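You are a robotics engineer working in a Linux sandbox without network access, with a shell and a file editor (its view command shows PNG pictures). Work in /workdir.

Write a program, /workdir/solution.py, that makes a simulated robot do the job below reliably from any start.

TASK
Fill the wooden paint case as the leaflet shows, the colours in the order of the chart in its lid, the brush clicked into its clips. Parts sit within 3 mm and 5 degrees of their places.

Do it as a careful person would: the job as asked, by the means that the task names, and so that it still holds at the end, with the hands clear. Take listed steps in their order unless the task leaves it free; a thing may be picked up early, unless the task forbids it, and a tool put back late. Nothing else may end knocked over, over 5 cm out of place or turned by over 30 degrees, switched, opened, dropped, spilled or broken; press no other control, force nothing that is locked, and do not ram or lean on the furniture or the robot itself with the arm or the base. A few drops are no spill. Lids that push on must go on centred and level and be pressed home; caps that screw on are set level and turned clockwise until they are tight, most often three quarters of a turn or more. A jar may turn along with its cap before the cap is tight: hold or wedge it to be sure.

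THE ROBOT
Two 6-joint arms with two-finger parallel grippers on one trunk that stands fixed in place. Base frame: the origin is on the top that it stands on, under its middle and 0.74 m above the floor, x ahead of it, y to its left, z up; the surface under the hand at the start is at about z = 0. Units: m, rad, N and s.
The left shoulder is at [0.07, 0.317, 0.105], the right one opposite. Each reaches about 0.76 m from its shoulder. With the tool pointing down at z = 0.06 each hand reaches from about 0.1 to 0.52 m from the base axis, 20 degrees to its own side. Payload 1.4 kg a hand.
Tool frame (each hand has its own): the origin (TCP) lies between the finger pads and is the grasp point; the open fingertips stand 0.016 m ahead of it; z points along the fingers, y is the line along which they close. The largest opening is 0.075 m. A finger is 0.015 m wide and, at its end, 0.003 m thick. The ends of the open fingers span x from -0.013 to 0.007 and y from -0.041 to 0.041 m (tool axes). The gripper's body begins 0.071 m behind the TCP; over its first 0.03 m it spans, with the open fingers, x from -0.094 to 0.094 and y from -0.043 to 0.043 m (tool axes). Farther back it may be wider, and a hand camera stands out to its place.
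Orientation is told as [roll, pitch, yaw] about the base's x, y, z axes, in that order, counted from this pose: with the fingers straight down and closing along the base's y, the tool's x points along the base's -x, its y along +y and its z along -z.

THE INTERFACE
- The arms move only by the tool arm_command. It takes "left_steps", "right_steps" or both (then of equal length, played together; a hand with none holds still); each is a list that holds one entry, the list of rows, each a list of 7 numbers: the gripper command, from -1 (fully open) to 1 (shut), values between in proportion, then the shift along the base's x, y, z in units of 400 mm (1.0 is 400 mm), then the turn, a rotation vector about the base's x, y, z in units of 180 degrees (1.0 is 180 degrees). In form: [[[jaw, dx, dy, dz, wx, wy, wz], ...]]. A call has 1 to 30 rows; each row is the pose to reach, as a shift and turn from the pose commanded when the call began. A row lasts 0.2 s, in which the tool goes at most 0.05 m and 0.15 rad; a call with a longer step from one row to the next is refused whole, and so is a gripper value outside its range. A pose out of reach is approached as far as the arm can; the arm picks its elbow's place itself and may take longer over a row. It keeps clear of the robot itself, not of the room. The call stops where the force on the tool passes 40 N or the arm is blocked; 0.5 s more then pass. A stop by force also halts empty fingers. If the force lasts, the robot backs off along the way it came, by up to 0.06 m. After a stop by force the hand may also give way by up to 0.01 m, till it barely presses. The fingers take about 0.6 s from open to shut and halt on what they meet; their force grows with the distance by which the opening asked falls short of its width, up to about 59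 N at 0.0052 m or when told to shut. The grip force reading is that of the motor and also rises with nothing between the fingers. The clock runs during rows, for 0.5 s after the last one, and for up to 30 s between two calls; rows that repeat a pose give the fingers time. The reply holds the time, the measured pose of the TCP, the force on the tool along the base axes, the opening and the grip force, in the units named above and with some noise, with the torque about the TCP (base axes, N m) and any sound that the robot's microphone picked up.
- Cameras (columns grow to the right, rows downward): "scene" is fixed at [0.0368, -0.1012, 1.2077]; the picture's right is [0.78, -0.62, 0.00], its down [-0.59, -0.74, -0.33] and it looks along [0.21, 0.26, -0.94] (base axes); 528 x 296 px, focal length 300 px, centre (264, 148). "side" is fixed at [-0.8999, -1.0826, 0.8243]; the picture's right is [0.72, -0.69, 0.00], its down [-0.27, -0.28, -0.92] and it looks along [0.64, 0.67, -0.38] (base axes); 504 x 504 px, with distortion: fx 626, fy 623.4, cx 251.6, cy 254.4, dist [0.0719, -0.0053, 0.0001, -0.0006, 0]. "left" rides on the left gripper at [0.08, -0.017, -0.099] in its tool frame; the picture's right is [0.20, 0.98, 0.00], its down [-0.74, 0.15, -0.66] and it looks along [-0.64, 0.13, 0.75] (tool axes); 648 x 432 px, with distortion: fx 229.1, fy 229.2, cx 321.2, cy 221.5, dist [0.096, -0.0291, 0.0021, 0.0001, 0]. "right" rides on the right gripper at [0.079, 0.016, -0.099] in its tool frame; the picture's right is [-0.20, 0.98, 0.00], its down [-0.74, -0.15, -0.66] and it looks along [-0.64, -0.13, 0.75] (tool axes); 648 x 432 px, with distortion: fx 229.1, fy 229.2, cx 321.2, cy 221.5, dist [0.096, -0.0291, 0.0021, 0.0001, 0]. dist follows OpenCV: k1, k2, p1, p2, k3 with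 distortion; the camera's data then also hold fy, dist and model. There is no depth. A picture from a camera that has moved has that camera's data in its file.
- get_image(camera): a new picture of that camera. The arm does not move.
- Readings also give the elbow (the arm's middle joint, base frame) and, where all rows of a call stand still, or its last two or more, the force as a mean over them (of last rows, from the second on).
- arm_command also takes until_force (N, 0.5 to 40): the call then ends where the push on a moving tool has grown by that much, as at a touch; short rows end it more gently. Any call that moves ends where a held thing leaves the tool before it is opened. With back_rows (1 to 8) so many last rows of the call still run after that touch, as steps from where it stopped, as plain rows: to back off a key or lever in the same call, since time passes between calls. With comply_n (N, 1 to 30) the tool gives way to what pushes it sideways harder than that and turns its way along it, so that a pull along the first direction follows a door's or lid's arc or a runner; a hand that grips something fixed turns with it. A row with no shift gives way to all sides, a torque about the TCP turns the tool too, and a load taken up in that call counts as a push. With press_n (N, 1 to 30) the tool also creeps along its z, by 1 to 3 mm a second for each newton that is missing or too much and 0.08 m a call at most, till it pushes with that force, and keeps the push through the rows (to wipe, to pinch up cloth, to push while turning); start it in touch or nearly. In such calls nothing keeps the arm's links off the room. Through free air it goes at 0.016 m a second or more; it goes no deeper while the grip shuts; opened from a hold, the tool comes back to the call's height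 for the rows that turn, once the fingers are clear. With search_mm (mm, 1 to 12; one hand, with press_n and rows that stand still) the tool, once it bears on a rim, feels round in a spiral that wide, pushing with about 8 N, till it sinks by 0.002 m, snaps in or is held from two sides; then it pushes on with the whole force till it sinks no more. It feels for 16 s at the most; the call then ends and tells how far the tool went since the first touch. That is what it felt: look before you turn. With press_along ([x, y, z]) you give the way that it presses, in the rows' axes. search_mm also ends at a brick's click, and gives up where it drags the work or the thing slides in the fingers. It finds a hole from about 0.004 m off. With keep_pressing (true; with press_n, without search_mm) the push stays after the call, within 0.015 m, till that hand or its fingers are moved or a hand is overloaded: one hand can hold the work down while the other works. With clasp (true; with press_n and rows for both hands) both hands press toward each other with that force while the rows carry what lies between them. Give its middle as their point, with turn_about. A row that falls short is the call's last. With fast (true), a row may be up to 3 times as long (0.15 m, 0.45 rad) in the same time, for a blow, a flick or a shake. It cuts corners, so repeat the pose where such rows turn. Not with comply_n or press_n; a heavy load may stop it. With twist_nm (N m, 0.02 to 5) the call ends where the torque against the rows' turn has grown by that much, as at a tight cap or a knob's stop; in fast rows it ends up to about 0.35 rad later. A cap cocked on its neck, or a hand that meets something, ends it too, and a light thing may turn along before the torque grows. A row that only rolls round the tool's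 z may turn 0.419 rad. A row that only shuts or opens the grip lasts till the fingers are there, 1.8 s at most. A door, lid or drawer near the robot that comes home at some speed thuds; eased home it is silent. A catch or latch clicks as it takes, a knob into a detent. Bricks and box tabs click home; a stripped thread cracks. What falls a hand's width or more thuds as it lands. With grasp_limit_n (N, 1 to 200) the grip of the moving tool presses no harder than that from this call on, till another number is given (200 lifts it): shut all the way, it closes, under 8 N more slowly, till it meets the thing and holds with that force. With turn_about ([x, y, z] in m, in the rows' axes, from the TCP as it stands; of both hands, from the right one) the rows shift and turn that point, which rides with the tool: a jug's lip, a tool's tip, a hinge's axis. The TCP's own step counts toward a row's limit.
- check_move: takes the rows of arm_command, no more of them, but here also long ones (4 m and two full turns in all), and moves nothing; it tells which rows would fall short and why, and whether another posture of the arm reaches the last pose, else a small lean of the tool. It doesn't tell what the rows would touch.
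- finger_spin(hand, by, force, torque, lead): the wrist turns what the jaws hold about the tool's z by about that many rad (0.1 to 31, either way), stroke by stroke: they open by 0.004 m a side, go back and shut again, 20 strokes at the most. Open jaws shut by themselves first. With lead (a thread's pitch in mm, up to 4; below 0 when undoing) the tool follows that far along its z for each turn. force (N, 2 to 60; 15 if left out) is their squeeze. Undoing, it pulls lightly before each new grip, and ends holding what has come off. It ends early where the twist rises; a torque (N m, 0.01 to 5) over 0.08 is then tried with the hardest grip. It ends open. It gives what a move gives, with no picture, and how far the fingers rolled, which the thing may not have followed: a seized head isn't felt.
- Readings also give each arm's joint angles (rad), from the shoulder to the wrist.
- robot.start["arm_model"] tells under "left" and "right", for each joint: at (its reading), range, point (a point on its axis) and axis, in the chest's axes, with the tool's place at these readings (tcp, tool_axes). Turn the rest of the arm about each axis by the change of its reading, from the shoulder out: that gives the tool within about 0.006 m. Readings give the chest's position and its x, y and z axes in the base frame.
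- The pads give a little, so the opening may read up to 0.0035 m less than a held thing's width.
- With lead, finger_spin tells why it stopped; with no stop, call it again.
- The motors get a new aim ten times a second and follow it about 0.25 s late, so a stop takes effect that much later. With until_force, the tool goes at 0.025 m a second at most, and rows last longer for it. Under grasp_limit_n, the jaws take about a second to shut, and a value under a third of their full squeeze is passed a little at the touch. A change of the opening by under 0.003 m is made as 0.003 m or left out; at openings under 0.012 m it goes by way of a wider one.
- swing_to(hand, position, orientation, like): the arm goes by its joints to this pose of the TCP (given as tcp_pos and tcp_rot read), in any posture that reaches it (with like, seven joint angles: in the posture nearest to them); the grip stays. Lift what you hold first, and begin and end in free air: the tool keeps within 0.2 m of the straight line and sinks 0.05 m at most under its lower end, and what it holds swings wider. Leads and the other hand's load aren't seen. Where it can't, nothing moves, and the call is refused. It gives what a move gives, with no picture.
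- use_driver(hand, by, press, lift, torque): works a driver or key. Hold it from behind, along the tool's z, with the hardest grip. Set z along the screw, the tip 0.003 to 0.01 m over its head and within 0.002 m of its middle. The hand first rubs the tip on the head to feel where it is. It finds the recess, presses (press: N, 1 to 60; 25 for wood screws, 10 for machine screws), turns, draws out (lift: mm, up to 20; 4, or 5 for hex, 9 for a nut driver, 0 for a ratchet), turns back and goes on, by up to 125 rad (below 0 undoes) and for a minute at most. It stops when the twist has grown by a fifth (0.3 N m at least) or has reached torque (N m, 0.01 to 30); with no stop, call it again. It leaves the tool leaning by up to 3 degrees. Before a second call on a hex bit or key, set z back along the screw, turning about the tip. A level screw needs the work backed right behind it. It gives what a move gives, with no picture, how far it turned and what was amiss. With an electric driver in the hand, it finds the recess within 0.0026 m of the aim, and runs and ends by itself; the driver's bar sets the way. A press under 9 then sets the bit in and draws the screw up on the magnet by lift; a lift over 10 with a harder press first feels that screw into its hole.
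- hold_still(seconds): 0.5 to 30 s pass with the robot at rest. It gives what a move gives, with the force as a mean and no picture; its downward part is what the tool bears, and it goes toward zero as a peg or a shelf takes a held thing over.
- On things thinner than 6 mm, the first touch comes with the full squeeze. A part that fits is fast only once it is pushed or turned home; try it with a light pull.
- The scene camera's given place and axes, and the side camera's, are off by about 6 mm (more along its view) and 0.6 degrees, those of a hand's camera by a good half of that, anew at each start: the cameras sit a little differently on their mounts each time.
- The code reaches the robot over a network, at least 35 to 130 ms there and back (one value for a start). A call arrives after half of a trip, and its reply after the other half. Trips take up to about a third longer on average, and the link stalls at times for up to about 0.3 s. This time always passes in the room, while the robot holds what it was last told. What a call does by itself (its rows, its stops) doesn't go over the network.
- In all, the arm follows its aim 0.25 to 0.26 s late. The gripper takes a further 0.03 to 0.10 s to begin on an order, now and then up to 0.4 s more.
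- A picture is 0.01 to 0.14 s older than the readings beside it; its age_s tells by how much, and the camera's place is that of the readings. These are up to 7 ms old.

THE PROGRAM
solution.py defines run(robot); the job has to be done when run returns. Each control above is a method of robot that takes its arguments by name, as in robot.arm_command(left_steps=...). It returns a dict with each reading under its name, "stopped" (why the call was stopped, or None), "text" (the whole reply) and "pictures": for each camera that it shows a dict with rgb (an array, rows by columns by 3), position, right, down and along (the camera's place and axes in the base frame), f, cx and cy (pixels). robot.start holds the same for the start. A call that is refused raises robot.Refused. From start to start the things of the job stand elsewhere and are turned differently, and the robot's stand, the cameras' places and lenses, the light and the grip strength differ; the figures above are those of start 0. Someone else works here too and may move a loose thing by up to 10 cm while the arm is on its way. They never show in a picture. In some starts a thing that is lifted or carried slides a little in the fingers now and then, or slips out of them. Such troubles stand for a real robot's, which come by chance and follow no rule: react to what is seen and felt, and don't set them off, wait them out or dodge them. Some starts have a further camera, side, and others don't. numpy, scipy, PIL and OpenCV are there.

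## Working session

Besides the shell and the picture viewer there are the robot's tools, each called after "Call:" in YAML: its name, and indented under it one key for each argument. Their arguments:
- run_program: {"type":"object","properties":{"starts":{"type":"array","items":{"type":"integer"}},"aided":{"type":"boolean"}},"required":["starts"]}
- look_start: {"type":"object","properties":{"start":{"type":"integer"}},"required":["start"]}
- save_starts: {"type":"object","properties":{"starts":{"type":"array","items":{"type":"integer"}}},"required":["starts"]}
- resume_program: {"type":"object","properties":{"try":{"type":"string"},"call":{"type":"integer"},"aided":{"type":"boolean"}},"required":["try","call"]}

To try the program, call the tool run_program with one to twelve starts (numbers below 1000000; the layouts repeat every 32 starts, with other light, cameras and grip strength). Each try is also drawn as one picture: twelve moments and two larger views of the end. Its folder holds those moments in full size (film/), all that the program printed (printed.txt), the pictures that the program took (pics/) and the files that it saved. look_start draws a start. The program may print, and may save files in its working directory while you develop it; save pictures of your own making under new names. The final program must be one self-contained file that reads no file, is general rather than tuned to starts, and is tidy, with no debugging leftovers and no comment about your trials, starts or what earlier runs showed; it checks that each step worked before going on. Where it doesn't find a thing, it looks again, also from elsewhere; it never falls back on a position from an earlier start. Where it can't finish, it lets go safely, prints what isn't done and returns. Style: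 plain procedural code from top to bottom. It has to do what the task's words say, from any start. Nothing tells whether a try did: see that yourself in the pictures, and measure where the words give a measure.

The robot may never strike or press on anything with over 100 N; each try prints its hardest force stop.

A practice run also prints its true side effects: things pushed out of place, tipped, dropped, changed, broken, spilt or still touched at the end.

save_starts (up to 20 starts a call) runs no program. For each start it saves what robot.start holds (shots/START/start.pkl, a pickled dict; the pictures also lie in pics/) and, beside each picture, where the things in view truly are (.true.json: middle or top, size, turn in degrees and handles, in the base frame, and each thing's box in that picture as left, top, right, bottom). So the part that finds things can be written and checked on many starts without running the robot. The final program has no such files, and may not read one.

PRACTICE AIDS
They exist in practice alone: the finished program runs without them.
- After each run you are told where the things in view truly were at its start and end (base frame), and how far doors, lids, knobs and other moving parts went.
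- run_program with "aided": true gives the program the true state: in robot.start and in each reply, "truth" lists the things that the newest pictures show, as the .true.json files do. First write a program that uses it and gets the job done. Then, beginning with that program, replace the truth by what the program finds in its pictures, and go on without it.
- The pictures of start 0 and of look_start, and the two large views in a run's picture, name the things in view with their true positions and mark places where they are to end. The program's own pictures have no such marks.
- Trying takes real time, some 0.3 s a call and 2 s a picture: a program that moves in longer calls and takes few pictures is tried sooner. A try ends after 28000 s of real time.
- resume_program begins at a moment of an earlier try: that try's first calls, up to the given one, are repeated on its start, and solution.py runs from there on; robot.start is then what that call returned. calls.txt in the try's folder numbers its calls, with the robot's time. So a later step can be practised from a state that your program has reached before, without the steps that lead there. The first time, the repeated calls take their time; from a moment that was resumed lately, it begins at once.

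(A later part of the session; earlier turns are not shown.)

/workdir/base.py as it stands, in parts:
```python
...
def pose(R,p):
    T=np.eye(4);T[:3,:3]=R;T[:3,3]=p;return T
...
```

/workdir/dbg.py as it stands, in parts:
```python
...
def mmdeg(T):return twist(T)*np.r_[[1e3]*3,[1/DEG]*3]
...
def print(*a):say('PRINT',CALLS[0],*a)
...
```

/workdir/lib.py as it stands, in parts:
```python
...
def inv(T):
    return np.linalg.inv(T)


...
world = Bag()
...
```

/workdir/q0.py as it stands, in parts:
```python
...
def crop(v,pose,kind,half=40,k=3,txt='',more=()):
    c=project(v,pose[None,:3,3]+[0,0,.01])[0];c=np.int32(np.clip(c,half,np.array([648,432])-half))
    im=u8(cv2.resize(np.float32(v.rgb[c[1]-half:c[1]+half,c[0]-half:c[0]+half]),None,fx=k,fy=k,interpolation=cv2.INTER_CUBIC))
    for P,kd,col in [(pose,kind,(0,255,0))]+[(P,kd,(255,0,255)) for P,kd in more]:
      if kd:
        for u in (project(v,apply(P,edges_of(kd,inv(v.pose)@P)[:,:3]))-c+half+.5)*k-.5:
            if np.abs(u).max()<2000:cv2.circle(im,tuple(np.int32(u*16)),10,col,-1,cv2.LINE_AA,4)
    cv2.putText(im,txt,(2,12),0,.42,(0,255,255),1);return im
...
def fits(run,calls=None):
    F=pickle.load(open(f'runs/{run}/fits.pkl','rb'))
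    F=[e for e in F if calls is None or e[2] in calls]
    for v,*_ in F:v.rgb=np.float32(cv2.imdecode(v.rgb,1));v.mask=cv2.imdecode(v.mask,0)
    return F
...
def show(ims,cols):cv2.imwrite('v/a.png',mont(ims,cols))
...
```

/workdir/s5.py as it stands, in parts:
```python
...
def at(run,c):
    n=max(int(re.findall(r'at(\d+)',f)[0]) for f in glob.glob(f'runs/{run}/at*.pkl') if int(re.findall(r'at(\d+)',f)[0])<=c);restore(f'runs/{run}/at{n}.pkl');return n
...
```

```bash
cd /workdir; cat src/h_survey.py; cat y6.out | head -50; cat dbg.py
```

```text
# ---------------------------------------------------------------- looking over the table

CELLS = grid(np.arange(.02, .8, .035), np.arange(-.84, .85, .035), [.01])


def look(arm):
    return as_view(world.robot.get_image(camera=arm.name)['pictures'][arm.name], arm)


def by_ferrule(view, pose):
    """The brush's outline says little about its place lengthwise; the step from green to gold does."""
    x, eye = np.arange(-5, 88.), (inv(pose) @ view.pose)[:3, 3]
    points = apply(pose @ spin(0, np.arctan2(-eye[1], eye[2])), grid(x, [-1.5, 0, 1.5], [3.3]) * MM)
    red, green, _ = np.log(sample(view.rgb, project(view, points)) + 8).T
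    warm = np.where(in_sight(view, points), np.clip(red - green, -.2, .2), np.nan).reshape(-1, 3).mean(1)
    step = np.nan_to_num(np.convolve(warm, np.repeat([.1, -.1], 10), 'valid'))
    offset = x[step.argmax() + 10] - 41.1
    return pose @ shift(offset * MM * (step.max() > .25 and abs(offset) > 2.5), 0, 0)


def measure(view, thing, pose, spread):
    """Fit a thing that is thought to be at this pose; None if too little of it is in sight."""
    if thing.kind == 'brush':
        pose = by_ferrule(view, pose)
    edges = edges_of(thing.kind, inv(view.pose) @ pose, thing.fallen, thing.name == 'white')
    for pan in [pan for pan in contents() if pan.kind == 'pan' and thing.kind == 'insert']:
        home = SEATS[pan.name].home
        own = edges_of('pan', inv(view.pose) @ pose @ home, white=pan.name == 'white')
        covered = (np.abs(edges[:, :2] - home[:2, 3]) < [.014, .02]).all(1)
        edges = np.vstack([edges[~covered], moved_edges(home, own[own[:, 2] > 14 * MM][::3])])
    blocks = standing(skip=[thing.name]) + placed(thing.kind, pose)
    seen = in_sight(view, apply(pose, edges[:, :3]), blocks, thing.held and thing.kind in SMALL)
    if seen.sum() < 16:
        return None
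    fit = fit_edges(view, inv(view.pose) @ pose, edges[seen], spread)
    fit.view, fit.share, fit.place = view, seen.mean(), view.pose @ fit.pose
    return fit


def missing():
    return [thing for thing in world.things.values() if thing.pose is None and thing.kind in SUPPORT and not thing.fallen]


def shows_pan(fit):
    """Whether a pan stands where a picture seems to show a dipper's rim."""
    ray = apply(fit.pose, [[0, 0, .034]])[0]
    return any(norm(np.cross(apply(pan.seen, [[0, 0, .016]])[0], ray)) < .012 * norm(ray) for pan in fit.view.pans)


def find_thing(thing, views):
    """Search for a thing by its colours, and make sure of it by its edges."""
    height = .017 * (thing.kind == 'brush')
    pose, score = search(thing, views, height)
    if score < {'dipper': .85, 'eraser': .82, 'brush': .7}.get(thing.kind, .75):
        return None
    nearest = sorted(views, key=lambda view: norm((view.pose - pose)[:3, 3]))[:7]
    fits = [measure(view, thing, pose, spread_of(4, 1.5, .5, 4)) for view in nearest]
    fits = [fit for fit in fits if fit and fit.share > .3 and fit.support > SUPPORT[thing.kind]]
    if len(fits) <= 2 * sum(shows_pan(fit) for fit in fits if thing.kind == 'dipper'):
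        return None
    return level(max(fits, key=lambda fit: fit.share * fit.support).place, height)


def find_lost_brush(thing, views):
    """Off its rest the brush may lie at any height and slant, which takes views from several sides."""
    pose, score = search(thing, views, .012, loose=True) if len(views) > 2 else (None, 0)
    if score < .82:
        return None
    return level(pose, .004) if pose[2, 3] < .011 else level(pose, pose[2, 3]) @ spin(1, -np.arcsin(pose[2, 0]))


def find_pans(views):
    """Give the colours that are missing to the pans that stand where nothing is known to be."""
    pans = [pan for view in views for pan in view.pans if abs((view.pose @ pan.seen)[2, 3]) < .009]
    pans.sort(key=lambda pan: norm(pan.seen[:3, 3]) / pan.support)
    groups = []
    for pan in pans:
        pose = level(pan.view.pose @ pan.seen)
        near = [group for group in groups if norm((group.pose - pose)[:2, 3]) < .022]
        if near:
            near[0].misfits.append(pan.misfit)
        elif vacant(pose[None], None)[0]:
            groups.append(Bag(pose=pose, misfits=[pan.misfit]))
    wanted = [k for k, name in enumerate(CHART) if world.things[name].pose is None and not world.things[name].fallen]
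    if groups and wanted:
        misfit = np.array([np.median(group.misfits, 0) for group in groups])
        cost = (misfit - .8 * misfit.min(1, keepdims=True) + [[1 / len(group.misfits)] for group in groups])[:, wanted]
        for i, j in zip(*linear_sum_assignment(np.minimum(cost, 4))):
            if cost[i, j] < 4:
                world.things[list(CHART)[wanted[j]]].pose = groups[i].pose


def identify(views):
    for view in views:
        if not hasattr(view, 'pans'):
            view.pans = loose_pans(view)
    for thing in missing():
        find = find_lost_brush if thing.kind == 'brush' and thing.last is not None else find_thing
        pose = None if thing.kind == 'pan' else find(thing, views)
        if pose is not None:
            thing.pose = pose if thing.last is None else thing.last
            set_pose(thing, pose)
            if thing.kind == 'brush' and thing.last is None:
                world.things['rest'].pose = level(pose)
    find_pans(views)


def unseen(views):
    """How badly these views show each cell of the table."""
    return (1 - .7 * sight_quality(np.reshape([view.pose for view in views], (-1, 4, 4)), CELLS, tall_blocks())).prod(0)


def look_further(arms, views, weights):
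    """Take one more picture, of the wanted part of the table that these views show worst."""
    weights = weights * unseen(views)
    outlooks = [outlook for arm in arms for outlook in best_outlooks(arm, CELLS, weights)]
    for _, arm, q in sorted(outlooks, key=lambda outlook: -outlook[0]):
        try:
            travel(arm, q, None if arm.held else FULL_OPEN)
        except Trouble:
            continue
        views.append(look(arm))
        return


def within_reach(arms):
    """Weights for the table's cells: things lie mostly in front of the arms."""
    distance = np.min([norm(CELLS - arm.base[:3, 3]) for arm in arms], 0)
    on_table = (CELLS[:, :2] @ WALL_NORMALS < world.table_reach).all(1)
    return on_table * np.clip((.74 - distance) / .2, 0, 1) * np.clip((.82 - np.abs(CELLS[:, 1])) / .3, 0, 1)


def calibrate_on_colours():
    """First calibration: the fingers show how each camera sits, and pans of one colour are the same pan."""
    for view in world.views:
        fit = fit_edges(view, inv(true_mount(view.arm)), finger_edges(view.width), spread_of(3, 3, .25, .25))
        if fit.support > .6:
            world.sightings.append(Bag(**vars(fit), view=view, body=None))
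    world.leniency = 3e4
    calibrate(3)
    for view in world.views:
        view.mask = open_area(view)
        view.pans = loose_pans(view)
    for k, name in enumerate(CHART):
        pans = [pan for view in world.views for pan in view.pans if pan.misfit.argmin() == k]
        if len(pans) > 1:
            poses = np.array([pan.view.pose @ pan.seen for pan in pans])
            apart = norm(poses[:, None, :2, 3] - poses[:, :2, 3])
            middle = np.minimum(apart, .08).sum(1).argmin()
            body = Bag(pose=level(poses[middle]), error=np.zeros(6))
            for pan, pose, distance in zip(pans, poses, apart[middle]):
                if distance < .08:
                    seen = pan.seen @ spin(2, np.pi * (np.cos(heading(pose) - heading(body.pose)) < 0))
                    fit = fit_edges(pan.view, seen, edges_of('pan', seen, white=name == 'white'), spread_of(1, 6, 3, 3))
                    world.sightings.append(Bag(**vars(fit), view=pan.view, body=body))
    world.leniency = 3e4
    calibrate(12)


def contents():
    return [thing for thing in world.things.values() if thing.done]


def set_pose(thing, pose):
    """The case and what sits in it move as one."""
    group = [world.things['case']] + contents()
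    change = pose @ inv(thing.pose)
    for other in group if any(thing is member for member in group) else [thing]:
        other.pose = change @ other.pose


def lose(thing):
    thing.last = thing.last if thing.pose is None else thing.pose
    thing.pose, thing.body, thing.done, thing.unseen = None, None, False, 1


def add_sightings(view, spread):
    """Note where this view shows the things that stand on the table; returns those that should be in it but are not."""
    gone = []
    for thing in world.things.values():
        if thing.kind in SUPPORT and thing.pose is not None and not thing.done and not thing.held:
            far = norm((view.pose - thing.pose)[:3, 3])
            if thing.body is None and thing.kind in ('case', 'insert', 'pan') and abs(thing.pose[2, 3]) < .004:
                thing.body = Bag(pose=level(thing.pose), error=np.zeros(6))
            fit = far < .55 and measure(view, thing, thing.body.pose if thing.body else thing.pose, spread)
            if fit and thing.body and fit.support > .6 and fit.share > .3:
                world.sightings.append(Bag(**vars(fit), body=thing.body))
            elif fit and fit.support < .7 * SUPPORT[thing.kind] and fit.share > .7 and far < .26:
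                gone.append(thing)
    return gone


def recalibrate(rounds):
    calibrate(rounds)
    for thing in world.things.values():
        if thing.body:
            set_pose(thing, thing.body.pose)


def calibrate_on_things():
    """Second calibration, on every thing that has been found in every picture that shows it."""
    world.sightings, world.leniency = [s for s in world.sightings if not s.body], 300
    for thing in world.things.values():
        thing.body = None
    for view in world.views:
        add_sightings(view, spread_of(2, 2, .7, 2))
    recalibrate(6)


def learn_from(view):
    """Refine the calibration on a picture taken at work, and notice things that have been moved."""
    for thing in world.things.values():
        if thing.body and norm((thing.pose - thing.body.pose)[:2, 3]) > .005:
            thing.body = None
    for old in world.views:
        old.rgb = old.mask = old.labels = None
    world.views.append(view)
    gone = add_sightings(view, spread_of(3, 3, .7, 2))
    if len(world.views) > 60:
        old = world.views.pop(30)
        world.sightings = [s for s in world.sightings if s.view is not old]
    world.leniency = 100
    recalibrate(3)
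    view.pose = true_tool(view.arm, view.q) @ true_mount(view.arm)
    for thing in gone:
        lose(thing)
    if gone:
        identify([view])


def survey():
    """Calibrate the arms and find all things."""
    for arm in world.arms:
        views = []
        for _ in range(9):
            look_further([arm], views, within_reach([arm]) * (CELLS[:, 1] * arm.side > -.2))
            world.views += views[-1:]
    calibrate_on_colours()
    for view in world.views:
        extend_table(view)
    leaflet = world.things['leaflet']
    for attempt in range(10):
        for name in CHART:
            world.things[name].pose = None
        identify(world.views)
        weights = within_reach(world.arms)
        if leaflet.pose is None:
            pose, score = search(leaflet, world.views + [world.scene], 0)
            if score > (.76 if attempt < 4 else .6):
                leaflet.pose = pose
            elif score > .6:
                weights = around(pose, .15)
        world.surveyed = world.things['case'].pose is not None and (leaflet.pose is not None or attempt > 3)
        calibrate_on_things()
        if world.surveyed and not missing():
            break
        look_further(world.arms, world.views, weights)


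def around(pose, radius=.1):
    return np.exp(-(norm(CELLS - pose[:3, 3]) / radius) ** 2)
0_start40 28  | 0.92 same
0_start42 28  | 0.89 same
0_start43 18  | 0.87 same
0_start44 19  | 0.88 same
0_start46 21  | 0.89 same
0_start47 19  | 0.91 same
0_start48 20  | 0.89 same
0_start49 21  | 0.80 same
0_start50 18  | 0.87 same
0_start52 19  | 0.92 same
0_start53 18  | 0.88 same
0_start55 19  | 0.88 same
1_start36 18  | 0.91 same
1_start45 18  | 0.88 same
1_start51 18  | 0.86 same
1_start54 20  | 0.91 same
1_start56 28  | 0.80 [859.0, 386.0, -48]
1_start57 19  | 0.87 same
1_start58 28  | 0.83 same
1_start59 18  | 0.81 same
1_start60 24  | 0.86 same
1_start61 18  | 0.88 same
1_start62 18  | 0.89 same
1_start63 28  | 0.90 same
2_start120 28  | 0.75 [862.0, 372.0, -44]
2_start64 25  | 0.88 same
2_start65 23  | 0.89 same
2_start66 18  | 0.89 same
2_start67 28  | 0.89 same
2_start69 19  | 0.87 same
2_start70 18  | 0.90 same
2_start71 19  | 0.88 same
2_start77 18  | 0.90 same
2_start78 21  | 0.89 same
2_start79 18  | 0.90 same
2_start88 28  | 0.76 [856.0, 362.0, -36]

import pickle,time
np.set_printoptions(precision=1,suppress=True,linewidth=170,legacy='1.25')
TRUE={};CALLS=[0];LOG=[];FITS=[];TAG=[''];LAST=[0];JL=[];SEEN=set()
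CAP=[1150]
def say(*a):open('log.txt','a').write(' '.join(str(x) for x in a)+'\n')
class Enough(BaseException):pass
class Spy:
    def __init__(s,r):s.r=r;s.start=r.start;s.Refused=r.Refused;s.keep(r.start);s.clock=0
    def keep(s,rep):
        for t in rep.get('truth') or []:TRUE[t['name']]=t
    def __getattr__(s,n):
        def f(**k):
            if CALLS[0]>CAP[0]:raise Enough()
            rep=getattr(s.r,n)(**k);CALLS[0]+=1;s.keep(rep);s.clock=rep.get('clock',s.clock)
            odd=[l for l in rep.get('text','').split('\n') if n!='get_image' and not l.startswith(('left_','right_','clock','chest','left joints allow','right joints allow','stops so far','head pan')) and l.strip()]+[k for k in rep if k not in SEEN and not SEEN.add(k) and CALLS[0]>3 and k!='taken' and 'mean' not in k and 'allow' not in k]
            if rep.get('stopped') or odd:say('   !!',CALLS[0],str(rep.get('stopped'))[:70],str(odd)[:200])
            return rep
        return f
def tname(t):return {'case':'wooden paint case','insert':'white pan insert'}.get(t.name,t.name+' paint pan')
def tpose(t):
    x=TRUE.get(tname(t));return None if x is None else flat(*x['centre'][:2],x['yaw']*DEG,x['centre'][2]-{'case':.013,'insert':.0155,'pan':.008}[t.kind])
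def mmdeg(T):return twist(T)*np.r_[[1e3]*3,[1/DEG]*3]
def slim(v):
    w=Bag(**{k:x for k,x in vars(v).items() if k not in('pans','to_edge','edge_pixels','telling','busy')});w.hand=v.arm.name;w.arm=None
    w.rgb=cv2.imencode('.jpg',v.rgb.astype(np.uint8),[1,97,cv2.IMWRITE_JPEG_SAMPLING_FACTOR,cv2.IMWRITE_JPEG_SAMPLING_FACTOR_444])[1];w.mask=cv2.imencode('.png',v.mask)[1];w.labels=None;return w
def save(tag,pix=False):
    d=dict(vars(world));d['robot']=None;R=[(v,v.rgb,v.mask,v.labels) for v in world.views]
    for v,r,m,l in R:
        if pix and r is not None:v.rgb=r.astype(np.uint8)
        else:v.rgb=v.mask=v.labels=None
    pickle.dump((d,TRUE),open(tag+'.pkl','wb'))
    for v,r,m,l in R:v.rgb,v.mask,v.labels=r,m,l
def report():
    P=[(t,tpose(t)) for t in world.things.values() if t.pose is not None and tpose(t) is not None]
    if len(P)>3:
        A=np.array([T[:2,3] for t,T in P]);B=np.array([t.pose[:2,3] for t,T in P]);ok=norm(A-B)<.04
        a,b=(A-A[ok].mean(0))@[1,1j],(B-B[ok].mean(0))@[1,1j];ang=np.angle((b*a.conj())[ok].sum());e=np.abs(a*np.exp(1j*ang)-b)*1e3
        say('  err median',np.median(e).round(1),'bad',[(t.name,x.round(1)) for (t,T),x in zip(P,e) if x>2.5])
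    say('  views',len(world.views),'missing',[t.name for t in world.things.values() if t.pose is None],'clock',world.robot.clock,'calls',CALLS[0],'cpu',round(time.process_time()),'MB',__import__('resource').getrusage(0).ru_maxrss//1024)
def wrap(name):
    def deco(g):
        f=globals()[name];globals()[name]=lambda *a,**k:g(f,*a,**k)
    return deco
@wrap('measure')
def _(f,view,thing,pose,spread):
    r=f(view,thing,pose,spread)
    if TAG[0]:
        if LAST[0] is not view:LAST[0]=view;FITS.append((slim(view),TAG[0],CALLS[0],[]))
        FITS[-1][3].append((thing.name,thing.kind+'!'*bool(thing.fallen),inv(view.pose)@pose,r and r.pose,r and r.support,r and r.share));thing.dbg=r and (round(r.support,2),round(r.share,2))
    return r
@wrap('play')
def _(f,arm,*a,**k):
    r=f(arm,*a,**k);JL.append((CALLS[0],arm.name,arm.aim,arm.q,arm.force,np.array(r[arm.name+'_ft_torque']),arm.width));return r
def rel(t):
    H=world.things[SEATS[t.name].parent].pose@SEATS[t.name].home
    return min((mmdeg(inv(H)@t.pose@S) for S in TURNS[t.kind]),key=lambda x:norm(x[3:]))
def f1(x):return '['+' '.join('%.1f'%v for v in x)+']'
@wrap('look_at_load')
def _(f,arm):
    t=arm.held;old=t.gripped;v=f(arm);F=FITS[-1][3]
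    say('   c%d load'%CALLS[0],[x[4] and round(x[4],2) for x in F[:2]],'SLID'*(old is not t.gripped),f1(mmdeg(t.in_hand@inv(old))),'w%.1f'%(arm.width*1e3),'F',f1(arm.force));return v
@wrap('locate')
def _(f,view,thing,*a):
    old=thing.pose;r=f(view,thing,*a);h=view.arm.held
    say('   c%d loc'%CALLS[0],thing.name,getattr(thing,'dbg',0),f1(mmdeg(inv(old)@thing.pose)) if r else 'FAILED','rel '+f1(rel(h)) if h else '');return r
@wrap('lose')
def _(f,t):say('   LOST',t.name,getattr(t,'dbg',0));f(t)
@wrap('plan_pick')
def _(f,t,*a,**k):
    TAG[0]=t.name;t0=time.process_time();p=f(t,*a,**k)
    say(t.name,'call',CALLS[0],p and (p.arm.name,round(p.cost,1),'w',round(p.grip['width']*1e3),'lean',round(np.arcsin((t.pose@p.hold)[2,0])/DEG),'FALLEN'*bool(t.fallen),'via spot' if p.spots else ''),'%.1fs'%(time.process_time()-t0));return p
@wrap('off_seat')
def _(f,t,pose):
    r=f(t,pose)
    if t.held:say('   c%d IN'%CALLS[0],t.name,f1([r[0]*1e3,r[1]*1e3,r[2]/DEG]),'ok' if r[0]<.007 and r[1]<.0043 else 'MISSED')
    return r
@wrap('click_in')
def _(f,arm,tools):r=f(arm,tools);say('   c%d CLICK'%CALLS[0],r);return r
@wrap('put_in')
def _(f,arm):
    r=f(arm)
    if not r:say('   NO WAY IN')
    return r
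@wrap('seek')
def _(f,t):say('   SEEK',t.name,CALLS[0]);TAG[0]='seek';f(t);say('   found',t.pose is not None)
@wrap('slide_case')
def _(f,goal):
    c=world.things['case'];say('SLIDE',CALLS[0],f1(mmdeg(inv(c.pose)@goal)),[t.name for t in in_the_way(goal)]);f(goal);say('   slid',f1(mmdeg(inv(goal)@c.pose)))
@wrap('better_case_pose')
def _(f,t):t0=time.process_time();r=f(t);say('   better case pose',r is not None,'%.1fs'%(time.process_time()-t0));return r
@wrap('check_seat')
def _(f,view,t):
    r=f(view,t);par=world.things[SEATS[t.name].parent];F=[x for x in FITS[-1][3] if x[0]==t.name and x[3] is not None][-2:]
    say('   c%d seat'%CALLS[0],t.name,t.done,'n%d'%len(view),'' if r else 'OPEN',*['%.2f/%.2f %s'%(x[4],x[5],f1(mmdeg(inv(x[2])@x[3])[:5])) for x in F],
        'TRUE '+f1(mmdeg(inv(tpose(par)@SEATS[t.name].home)@tpose(t))[:3]) if tpose(t) is not None and tpose(par) is not None else '');return r
@wrap('drag')
def _(f,t,p):say('DRAG',CALLS[0],t.name,round(p.cost,1),truly(t));f(t,p);say('   dragged',truly(t))
@wrap('survey')
def _(f):f();report();save('survey',True)
def print(*a):say('PRINT',CALLS[0],*a)
@wrap('run')
def _(f,robot):
    try:f(Spy(robot));report()
    except Enough:say('CAP');report()
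    except Exception:
        import traceback;say('CRASH',traceback.format_exc())
    finally:finish();save('end')
def finish():
    pickle.dump(FITS,open('fits.pkl','wb'));pickle.dump(JL,open('joints.pkl','wb'));say('DONE',len(contents()),[n for n in SEATS if not world.things[n].done])
def truly(t):
    x=TRUE.get(tname(t));c=tpose(world.things['case'])
    return '' if x is None else 'true %s tilt %s in case frame %s'%(x['centre'],x.get('tilt'),f1(apply(inv(c),[x['centre']])[0]*1e3) if c is not None else '')
@wrap('search_fallen')
def _(f,t,views,lying):
    t0=time.process_time();P,sc=f(t,views,lying);tag='fallen%d'%CALLS[0];save(tag);pickle.dump((t.name,[slim(v) for v in views],P,sc),open(tag+'v.pkl','wb'))
    say('   c%d FALLEN'%CALLS[0],t.name,lying.__name__[6:],round(sc,2),P is not None and (f1(P[:3,3]*1e3),'up',f1(P[2,:3])),'last',f1(t.last[:3,3]*1e3),truly(t),'%.1fs'%(time.process_time()-t0));return P,sc
@wrap('carry_on')
def _(f,t):
    if not any(a.held for a in world.arms):save('at%d'%CALLS[0])
    f(t)
@wrap('slide_in')
def _(f,arm,tools,lead):
    n=len(JL);f(arm,tools,lead);say('   pecks',[f1((true_tool(arm,j[3])-tools[DIPPED])[:3,3]*1e3) for j in JL[n:]])
@wrap('set_down')
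def _(f,arm,spots):t=arm.held;f(arm,spots);say('   c%d DOWN'%CALLS[0],t.name,t.fallen,truly(t))
def resume(robot,f):
    d,T=pickle.load(open(f,'rb'));vars(world).update(d);TRUE.update(T);world.robot=Spy(robot)
    world.heard='';world.case_shift=getattr(world,'case_shift',np.zeros(3));note(robot.start)
```

```bash
cd /workdir; cat q0.py; cat x5.py; grep -n "grey" runs/022_start65/log.txt | cut -c1-220 | head -30
```

```text
from p0 import *
exec(open('dbg.py').read().split('def wrap')[0]);say=print
def replay(s):
    lay_out();st,log,r=pickle.load(open(f'runs/007_start{s}/log.pkl','rb'));setup(st);first_glance(Bag(start=st))
    for h,p,way,aim,q,tr in log:
        a=world.arms[h=='right'];a.way=way;world.views.append(as_view(p,a))
    TRUE.clear()
    for f in glob.glob(f'shots/{s}/pics/*.true.json'):
        for t in json.load(open(f))['things']:TRUE[t['name']]=t
    calibrate_on_colours()
    for v in world.views:extend_table(v)
    identify(world.views);world.robot=Bag(clock=0);calibrate_on_things()
def crop(v,pose,kind,half=40,k=3,txt='',more=()):
    c=project(v,pose[None,:3,3]+[0,0,.01])[0];c=np.int32(np.clip(c,half,np.array([648,432])-half))
    im=u8(cv2.resize(np.float32(v.rgb[c[1]-half:c[1]+half,c[0]-half:c[0]+half]),None,fx=k,fy=k,interpolation=cv2.INTER_CUBIC))
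    for P,kd,col in [(pose,kind,(0,255,0))]+[(P,kd,(255,0,255)) for P,kd in more]:
      if kd:
        for u in (project(v,apply(P,edges_of(kd,inv(v.pose)@P)[:,:3]))-c+half+.5)*k-.5:
            if np.abs(u).max()<2000:cv2.circle(im,tuple(np.int32(u*16)),10,col,-1,cv2.LINE_AA,4)
    cv2.putText(im,txt,(2,12),0,.42,(0,255,255),1);return im
def best_views(pose,n,but=None):
    q=sight_quality(np.array([v.pose for v in world.views]),pose[None,:3,3]+[0,0,.03],tall_blocks(but))[:,0];return [world.views[k] for k in np.argsort(-q)[:n]]
def restore(f):
    d,T=pickle.load(open(f,'rb'));vars(world).update(d);TRUE.clear();TRUE.update(T);world.robot=Bag(clock=0)
    for v in world.views:v.rgb=None if v.rgb is None else np.float32(v.rgb)
    for a in world.arms:a.caution=getattr(a,'caution',0)
    for t in world.things.values():vars(t).update({k:x for k,x in dict(last=None,body=None,held=False,fallen=False,holds_tried=[],unseen=1,slides=0).items() if not hasattr(t,k)})
def fits(run,calls=None):
    F=pickle.load(open(f'runs/{run}/fits.pkl','rb'))
    F=[e for e in F if calls is None or e[2] in calls]
    for v,*_ in F:v.rgb=np.float32(cv2.imdecode(v.rgb,1));v.mask=cv2.imdecode(v.mask,0)
    return F
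def draw(e,box=None,k=2,over=True):
    v,tag,c,F=e;x0,y0,x1,y1=box or (0,0,648,300)
    im=u8(cv2.resize(np.float32(v.rgb[y0:y1,x0:x1]),None,fx=k,fy=k,interpolation=cv2.INTER_CUBIC))
    for n,kd,g,P,s,sh in F if over else []:
        if P is not None:
            for u in (pixels(v,apply(P,edges_of(kd.strip('!'),P,'!' in kd)[:,:3]))-[x0,y0]+.5)*k-.5:
                if np.abs(u).max()<3000:cv2.circle(im,tuple(np.int32(u*16)),10,(0,255,0) if s>SUPPORT[kd.strip('!')] else (0,0,255),-1,cv2.LINE_AA,4)
    cv2.putText(im,f'{tag} c{c} '+' '.join(f'{n[:3]} {s:.2f}' for n,kd,g,P,s,sh in F if s is not None),(2,12),0,.45,(0,255,255),1);return im
def show(ims,cols):cv2.imwrite('v/a.png',mont(ims,cols))
def misses(view,T,edges,reach=2.):
    offsets,strength,slope=edge_profiles(view,T,edges,reach+.5)
    peaks=(strength[:,1:-1]>=strength[:,:-2])&(strength[:,1:-1]>strength[:,2:])
    k=(peaks*np.minimum(strength[:,1:-1],40)*np.exp(-(offsets[1:-1]/reach)**2)).argmax(1)
    a,b,c=(strength[np.arange(len(k)),k+j] for j in range(3))
    miss=offsets[k+1]+.25*np.clip((a-c)/np.minimum(a-2*b+c,-1e-6),-1,1);found=peaks[np.arange(len(k)),k]&(b>4)
    return miss,found*np.minimum(b/15,1),slope,b
def tune(items,model,p,sd,rounds=8):
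    # items: [view,T_cam,blocks,spread]; model(p,eye)->edges (same rows for all p)
    p=np.array(p,float)
    for r in range(rounds):
        H=np.diag(np.array(sd,float)**-2.);g=np.zeros(len(p));tot=[]
        for it in items:
            v,T,bl,sp=it;eye=inv(T)[:3,3];E=model(p,eye);ok=in_sight(v,apply(v.pose@T,E[:,:3]),bl)
            if ok.sum()<16:continue
            E=E[ok];m,w,S,_=misses(v,T,E,3 if r<2 else 2);w=w/(1+(m/(1.2 if r<3 else .6))**2)**2
            Jp=np.array([((model(p+1e-3*e,eye)[ok,:3]-E[:,:3])*S[:,:3]).sum(1)/1e-3 for e in np.eye(len(p))]).T
            A=np.c_[S,E[:,9]];W=inv(sp);P0=np.zeros((7,7));P0[:6,:6]=W.T@W*.16;P0[6,6]=2
            AA=A.T@(A*w[:,None])+P0;AJ=A.T@(Jp*w[:,None]);Am=A.T@(w*m)
            H+=Jp.T@(Jp*w[:,None])-AJ.T@np.linalg.solve(AA,AJ);g+=Jp.T@(w*m)-AJ.T@np.linalg.solve(AA,Am);it.append((AA,AJ,Am));tot.append(np.median(np.abs(m[w>.05])))
        d=np.linalg.solve(H,g);p+=d
        for it in items:
            if len(it)>4:AA,AJ,Am=it.pop();it[1]=it[1]@motion(np.linalg.solve(AA,Am-AJ@d)[:6])
    print('p',np.round(p,2).tolist(),'sd',np.round(.3*np.sqrt(np.diag(inv(H))),2).tolist(),'miss',np.round(np.mean(tot),3),len(tot));return p
import glob,re,numpy as np
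from collections import defaultdict
D=defaultdict(list)
for f in glob.glob('runs/02[01]_start*/log.txt'):
    L=open(f).read().split('\n');prev=''
    for l in L:
        m=re.match(r' +c(\d+) seat ([a-z ]+) (True|False) ([\d.]+)/([\d.]+) \[(.*?)\] ([\d.]+)/([\d.]+) \[(.*?)\]',l)
        if m:
            kind=m[2].split()[-1];kind=kind if kind in('dipper','eraser','insert','white') else 'pan'
            mode='release' if ' IN ' in prev2 and m[2] in prev2 else 'other'
            if m[3]=='True':D[kind,mode].append((float(m[4]),float(m[7]),f[5:16],m[1],m[2]))
        if ' IN ' in l or 'seat' in l or 'SEEK' in l:prev2=l
for k,v in sorted(D.items()):
    v.sort();a=np.array([x[0] for x in v]);print(k,len(v),np.percentile(a,[1,5,25,50]).round(2),[(x[0],x[1],x[2][1:3]+x[2][-2:],x[4]) for x in v[:5]])
1:PLAN {'grey': 'seat', 'brush': 'table'}
203:grey call 375 ('left', 1.1, 'w', 36, 'lean', 0, '', '') 0.2s
204:   c378 loc grey (0.98, 1.0) [-0.7 0.1 0.6 0.2 -0.6 -0.1] 
205:   c381 loc grey (0.93, 1.0) [0.3 -0.4 0.1 -0.0 -0.5 -0.1] 
207:DROP grey 387 [395.2 168.2 48.2]
209:   LOST grey (0.68, 1.0)
210:   SEEK grey 389
214:   c396 seat grey True n3  0.81/0.75 [0.3 0.2 0.6 -0.0 -0.6] 1.00/0.75 [-0.1 1.4 5.2 9.8 -1.4] TRUE [-60.7 74.0 1.5]
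363:   c638 seat grey True n1  0.95/0.77 [1.0 -0.0 0.4 1.9 0.4] 0.96/0.77 [1.0 1.4 0.9 7.2 -0.3] TRUE [-60.7 74.0 1.5]
```

```bash
cd /workdir; cat > z1.py <<'E'
import glob,re,numpy as np
from collections import defaultdict
D=defaultdict(list)
for f in sorted(glob.glob('runs/02[0123]_start*/log.txt')):
    L=open(f).read().split('\n');prev2=''
    for l in L:
        m=re.match(r' +c(\d+) seat ([a-z ]+) (True|False) (?:n\d+ )?(?:OPEN)? *([\d.]+)/([\d.]+) \[(.*?)\] ([\d.]+)/([\d.]+) \[(.*?)\]',l)
        if m:
            kind=m[2].split()[-1];kind=kind if kind in('dipper','eraser','insert') else 'pan'
            mode='release' if ' IN ' in prev2 and m[2] in prev2 else 'seek' if 'SEEK' in prev2 else 'inspect'
            lo=np.array(m[9].split(),float)
            if m[3]=='True':D[kind,mode].append((np.hypot(*lo[3:5]),lo[2],float(m[4]),float(m[7]),f[6:8]+f[14:-8],m[1],m[2]))
        if ' IN ' in l or 'seat' in l or 'SEEK' in l:prev2=l
for k,v in sorted(D.items()):
    v.sort(reverse=True);a=np.array([x[:2] for x in v]);print(k,len(v),'tilt',np.percentile(a[:,0],[50,90,97,99]).round(1),'z',np.percentile(a[:,1],[1,10,50,90,99]).round(1))
    for x in v[:6]:print('     %.1f z%.1f %.2f %.2f'%x[:4],*x[4:])
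E
python3 z1.py
```

```text
('dipper', 'inspect') 103 tilt [1.1 2.9 3.6 3.7] z [-2.  -1.5 -0.6  0.3  0.9]
     3.9 z-1.3 0.88 0.86 2267 891 second dipper
     3.7 z-1.8 0.81 0.92 2161 1151 second dipper
     3.6 z-0.9 0.80 0.81 2266 729 second dipper
     3.6 z-1.6 0.81 0.86 2161 1151 first dipper
     3.5 z-1.4 0.86 0.88 2288 745 first dipper
     3.3 z0.4 0.83 0.88 2048 676 first dipper
('dipper', 'release') 70 tilt [0.7 3.1 3.7 6.7] z [-2.5 -1.2  0.1  0.8  2.8]
     12.1 z4.5 0.44 0.81 2048 613 second dipper
     4.3 z-0.3 0.67 0.81 2271 612 second dipper
     3.7 z0.5 0.83 0.83 23184 278 second dipper
     3.6 z-1.2 0.88 0.88 2046 602 second dipper
     3.3 z0.5 0.83 0.83 2163 748 second dipper
     3.3 z2.0 0.84 0.81 2265 500 second dipper
('eraser', 'inspect') 47 tilt [ 1.6  3.8  8.  11.9] z [-2.1 -0.6  0.3  2.5  3.7]
     14.4 z3.4 0.66 0.66 2162 685 eraser
     9.1 z2.5 1.00 1.00 2151 677 eraser
     6.2 z2.6 1.00 1.00 2047 827 eraser
     5.2 z1.8 1.00 1.00 2269 660 eraser
     4.0 z1.8 1.00 1.00 2271 1225 eraser
     3.7 z1.7 1.00 1.00 2042 676 eraser
('eraser', 'release') 33 tilt [1.8 5.4 6.7 8.8] z [-1.7 -1.3  0.9  3.1  4. ]
     9.9 z1.9 1.00 0.92 2047 794 eraser
     6.5 z1.4 1.00 0.96 2043 542 eraser
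     5.7 z2.0 1.00 1.00 2279 673 eraser
     5.5 z2.4 1.00 1.00 2271 798 eraser
     5.1 z-0.0 1.00 1.00 2266 609 eraser
     4.5 z3.2 1.00 1.00 2042 640 eraser
('eraser', 'seek') 1 tilt [10.6 10.6 10.6 10.6] z [1.3 1.3 1.3 1.3 1.3]
     10.6 z1.3 0.82 0.80 2162 653 eraser
('insert', 'release') 39 tilt [0.2 0.3 0.4 0.4] z [-0.4 -0.3 -0.1  0.  -0. ]
     0.4 z-0.3 0.97 0.97 2264 122 insert
     0.4 z-0.3 0.96 0.96 2270 85 insert
     0.3 z-0.1 1.00 1.00 2052 84 insert
     0.3 z-0.3 1.00 1.00 2279 71 insert
     0.3 z-0.2 0.99 0.99 2271 82 insert
     0.3 z-0.2 0.99 0.99 2055 79 insert
('pan', 'inspect') 734 tilt [ 1.6  3.8  7.4 11.3] z [-1.5 -0.5  0.8  2.5  3.7]
     18.1 z1.2 0.83 0.67 2269 652 beige
     14.5 z0.3 0.51 0.56 2042 676 yellow
     13.8 z-0.6 0.81 0.85 2267 882 yellow
     13.1 z0.9 0.90 0.77 2157 813 yellow
     12.9 z-0.9 0.73 0.68 2050 653 yellow
     11.9 z1.2 0.74 0.56 2270 870 beige
('pan', 'release') 499 tilt [1.1 2.4 3.8 4.9] z [-1.  -0.6 -0.1  0.5  1.5]
     11.8 z3.1 0.91 0.89 2269 242 purple
     10.9 z1.5 0.98 0.94 2279 160 red
     10.6 z1.9 0.97 0.91 2047 320 teal
     10.1 z1.1 0.98 0.92 2047 435 brown
     8.3 z1.0 0.98 0.94 2047 236 pink
     4.8 z0.2 0.94 0.94 2270 338 teal
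('pan', 'seek') 21 tilt [2.  8.3 9.1 9.6] z [-3.1 -1.3  0.3  2.4  4.9]
     9.9 z5.2 0.81 1.00 2265 396 grey
     8.6 z-1.3 0.65 0.69 2270 862 yellow
     8.3 z-3.5 0.94 1.00 2279 847 brush
     5.9 z1.8 0.84 0.86 2156 847 yellow
     4.3 z-0.5 0.76 0.75 2269 392 beige
     3.9 z3.5 0.96 1.00 2266 722 brush
```

```bash
cd /workdir; cat s5.py | head -30; cat > z2.py <<'E'
from s5 import *
import sys
run='022_start65'
for call,lo,hi in((375,389,397),(375,630,645)):
    at(run,call)
    F=fits(run,range(lo,hi))
    th=world.things['grey'];ins=world.things['insert'];ims=[]
    for v,tag,c,L in F:
        v.arm=world.arms[v.hand=='right']
        g=[x for x in L if x[0]=='grey' and x[3] is not None]
        print(c,[(round(x[4],2),round(x[5],2),f1(mmdeg(inv(x[2])@x[3]))) for x in g] if 'f1' in globals() else [(round(x[4],2),round(x[5],2),mmdeg(inv(x[2])@x[3])) for x in g])
        for x in g[-2:]:ims.append(crop(v,v.pose@x[3],'pan',40,4,'c%d %.2f'%(c,x[4])))
    if call==375 and lo==389:A=ims
show(A+ims,4)
E
python3 z2.py 2>&1 | tail -20
```

```text
from q0 import *
import sys,re
def at(run,c):
    n=max(int(re.findall(r'at(\d+)',f)[0]) for f in glob.glob(f'runs/{run}/at*.pkl') if int(re.findall(r'at(\d+)',f)[0])<=c);restore(f'runs/{run}/at{n}.pkl');return n
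def closest(arm,q,w,skip):
    b,h,t=arm_balls(arm,q[None],np.array([w]));out=[]
    for nm,B in(('body',b[0]),('hand',h[0]),('tips',t[0])):
        for th in world.things.values():
            if th.pose is None or th.name in skip:continue
            for k,bl in enumerate(placed(th.kind,th.pose)):
                d=distances(B[:,None],[bl]);i=d.argmin()
                if d[i]<.006:out.append((round(d[i]*1e3,1),nm,th.name,k,(apply(inv(true_tool(arm,q)),B[i:i+1,:3])[0]*1e3).round().astype(int).tolist()))
    return sorted(out)[:3]
if __name__=='__main__':
    run='018_start1';JL=pickle.load(open(f'runs/{run}/joints.pkl','rb'))
    for name,cs in(('pink',(161,162,165,173,174,175)),('purple',(193,194,197,206,207))):
        at(run,cs[0])
        for j in JL:
            if j[0] in cs:
                arm=world.arms[j[1]=='right'];print(name,j[0],j[4],j[5]*100,closest(arm,j[3],j[6]+.001,[name]))
    F=fits(run,(160,166,172,176,192,198,205,209))
    show([draw(e,(200,20,440,200),3,False) for e in F][::2]+[draw(e,(200,20,440,200),3,False) for e in F][1::2],4)
    cv2.imwrite('v/a.png',cv2.resize(cv2.imread('v/a.png'),None,fx=.6,fy=.6,interpolation=cv2.INTER_AREA))
396 [(0.84, 0.77, array([ 1.1,  0.8,  1.4,  1.2,  0.5, -1.3])), (0.9, 0.77, array([ 0.6,  2.5,  2.8,  8.6, -1.8, -1.1]))]
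396 [(0.75, 0.75, array([ 0.7,  1.1,  1.3,  1.7,  0.3, -2. ])), (0.94, 0.75, array([ 0.8,  3.4,  3. , 10.9, -2.8,  0.2]))]
396 [(0.81, 0.75, array([ 0.3,  0.2,  0.6, -0. , -0.6, -0.9])), (1.0, 0.75, array([-0.1,  1.4,  5.2,  9.8, -1.4, -0.3]))]
638 []
638 []
638 []
638 [(0.95, 0.77, array([ 1. , -0. ,  0.4,  1.9,  0.4, -2.3])), (0.96, 0.77, array([ 1. ,  1.4,  0.9,  7.2, -0.3, -1.8]))]
638 []
638 []
638 []
```

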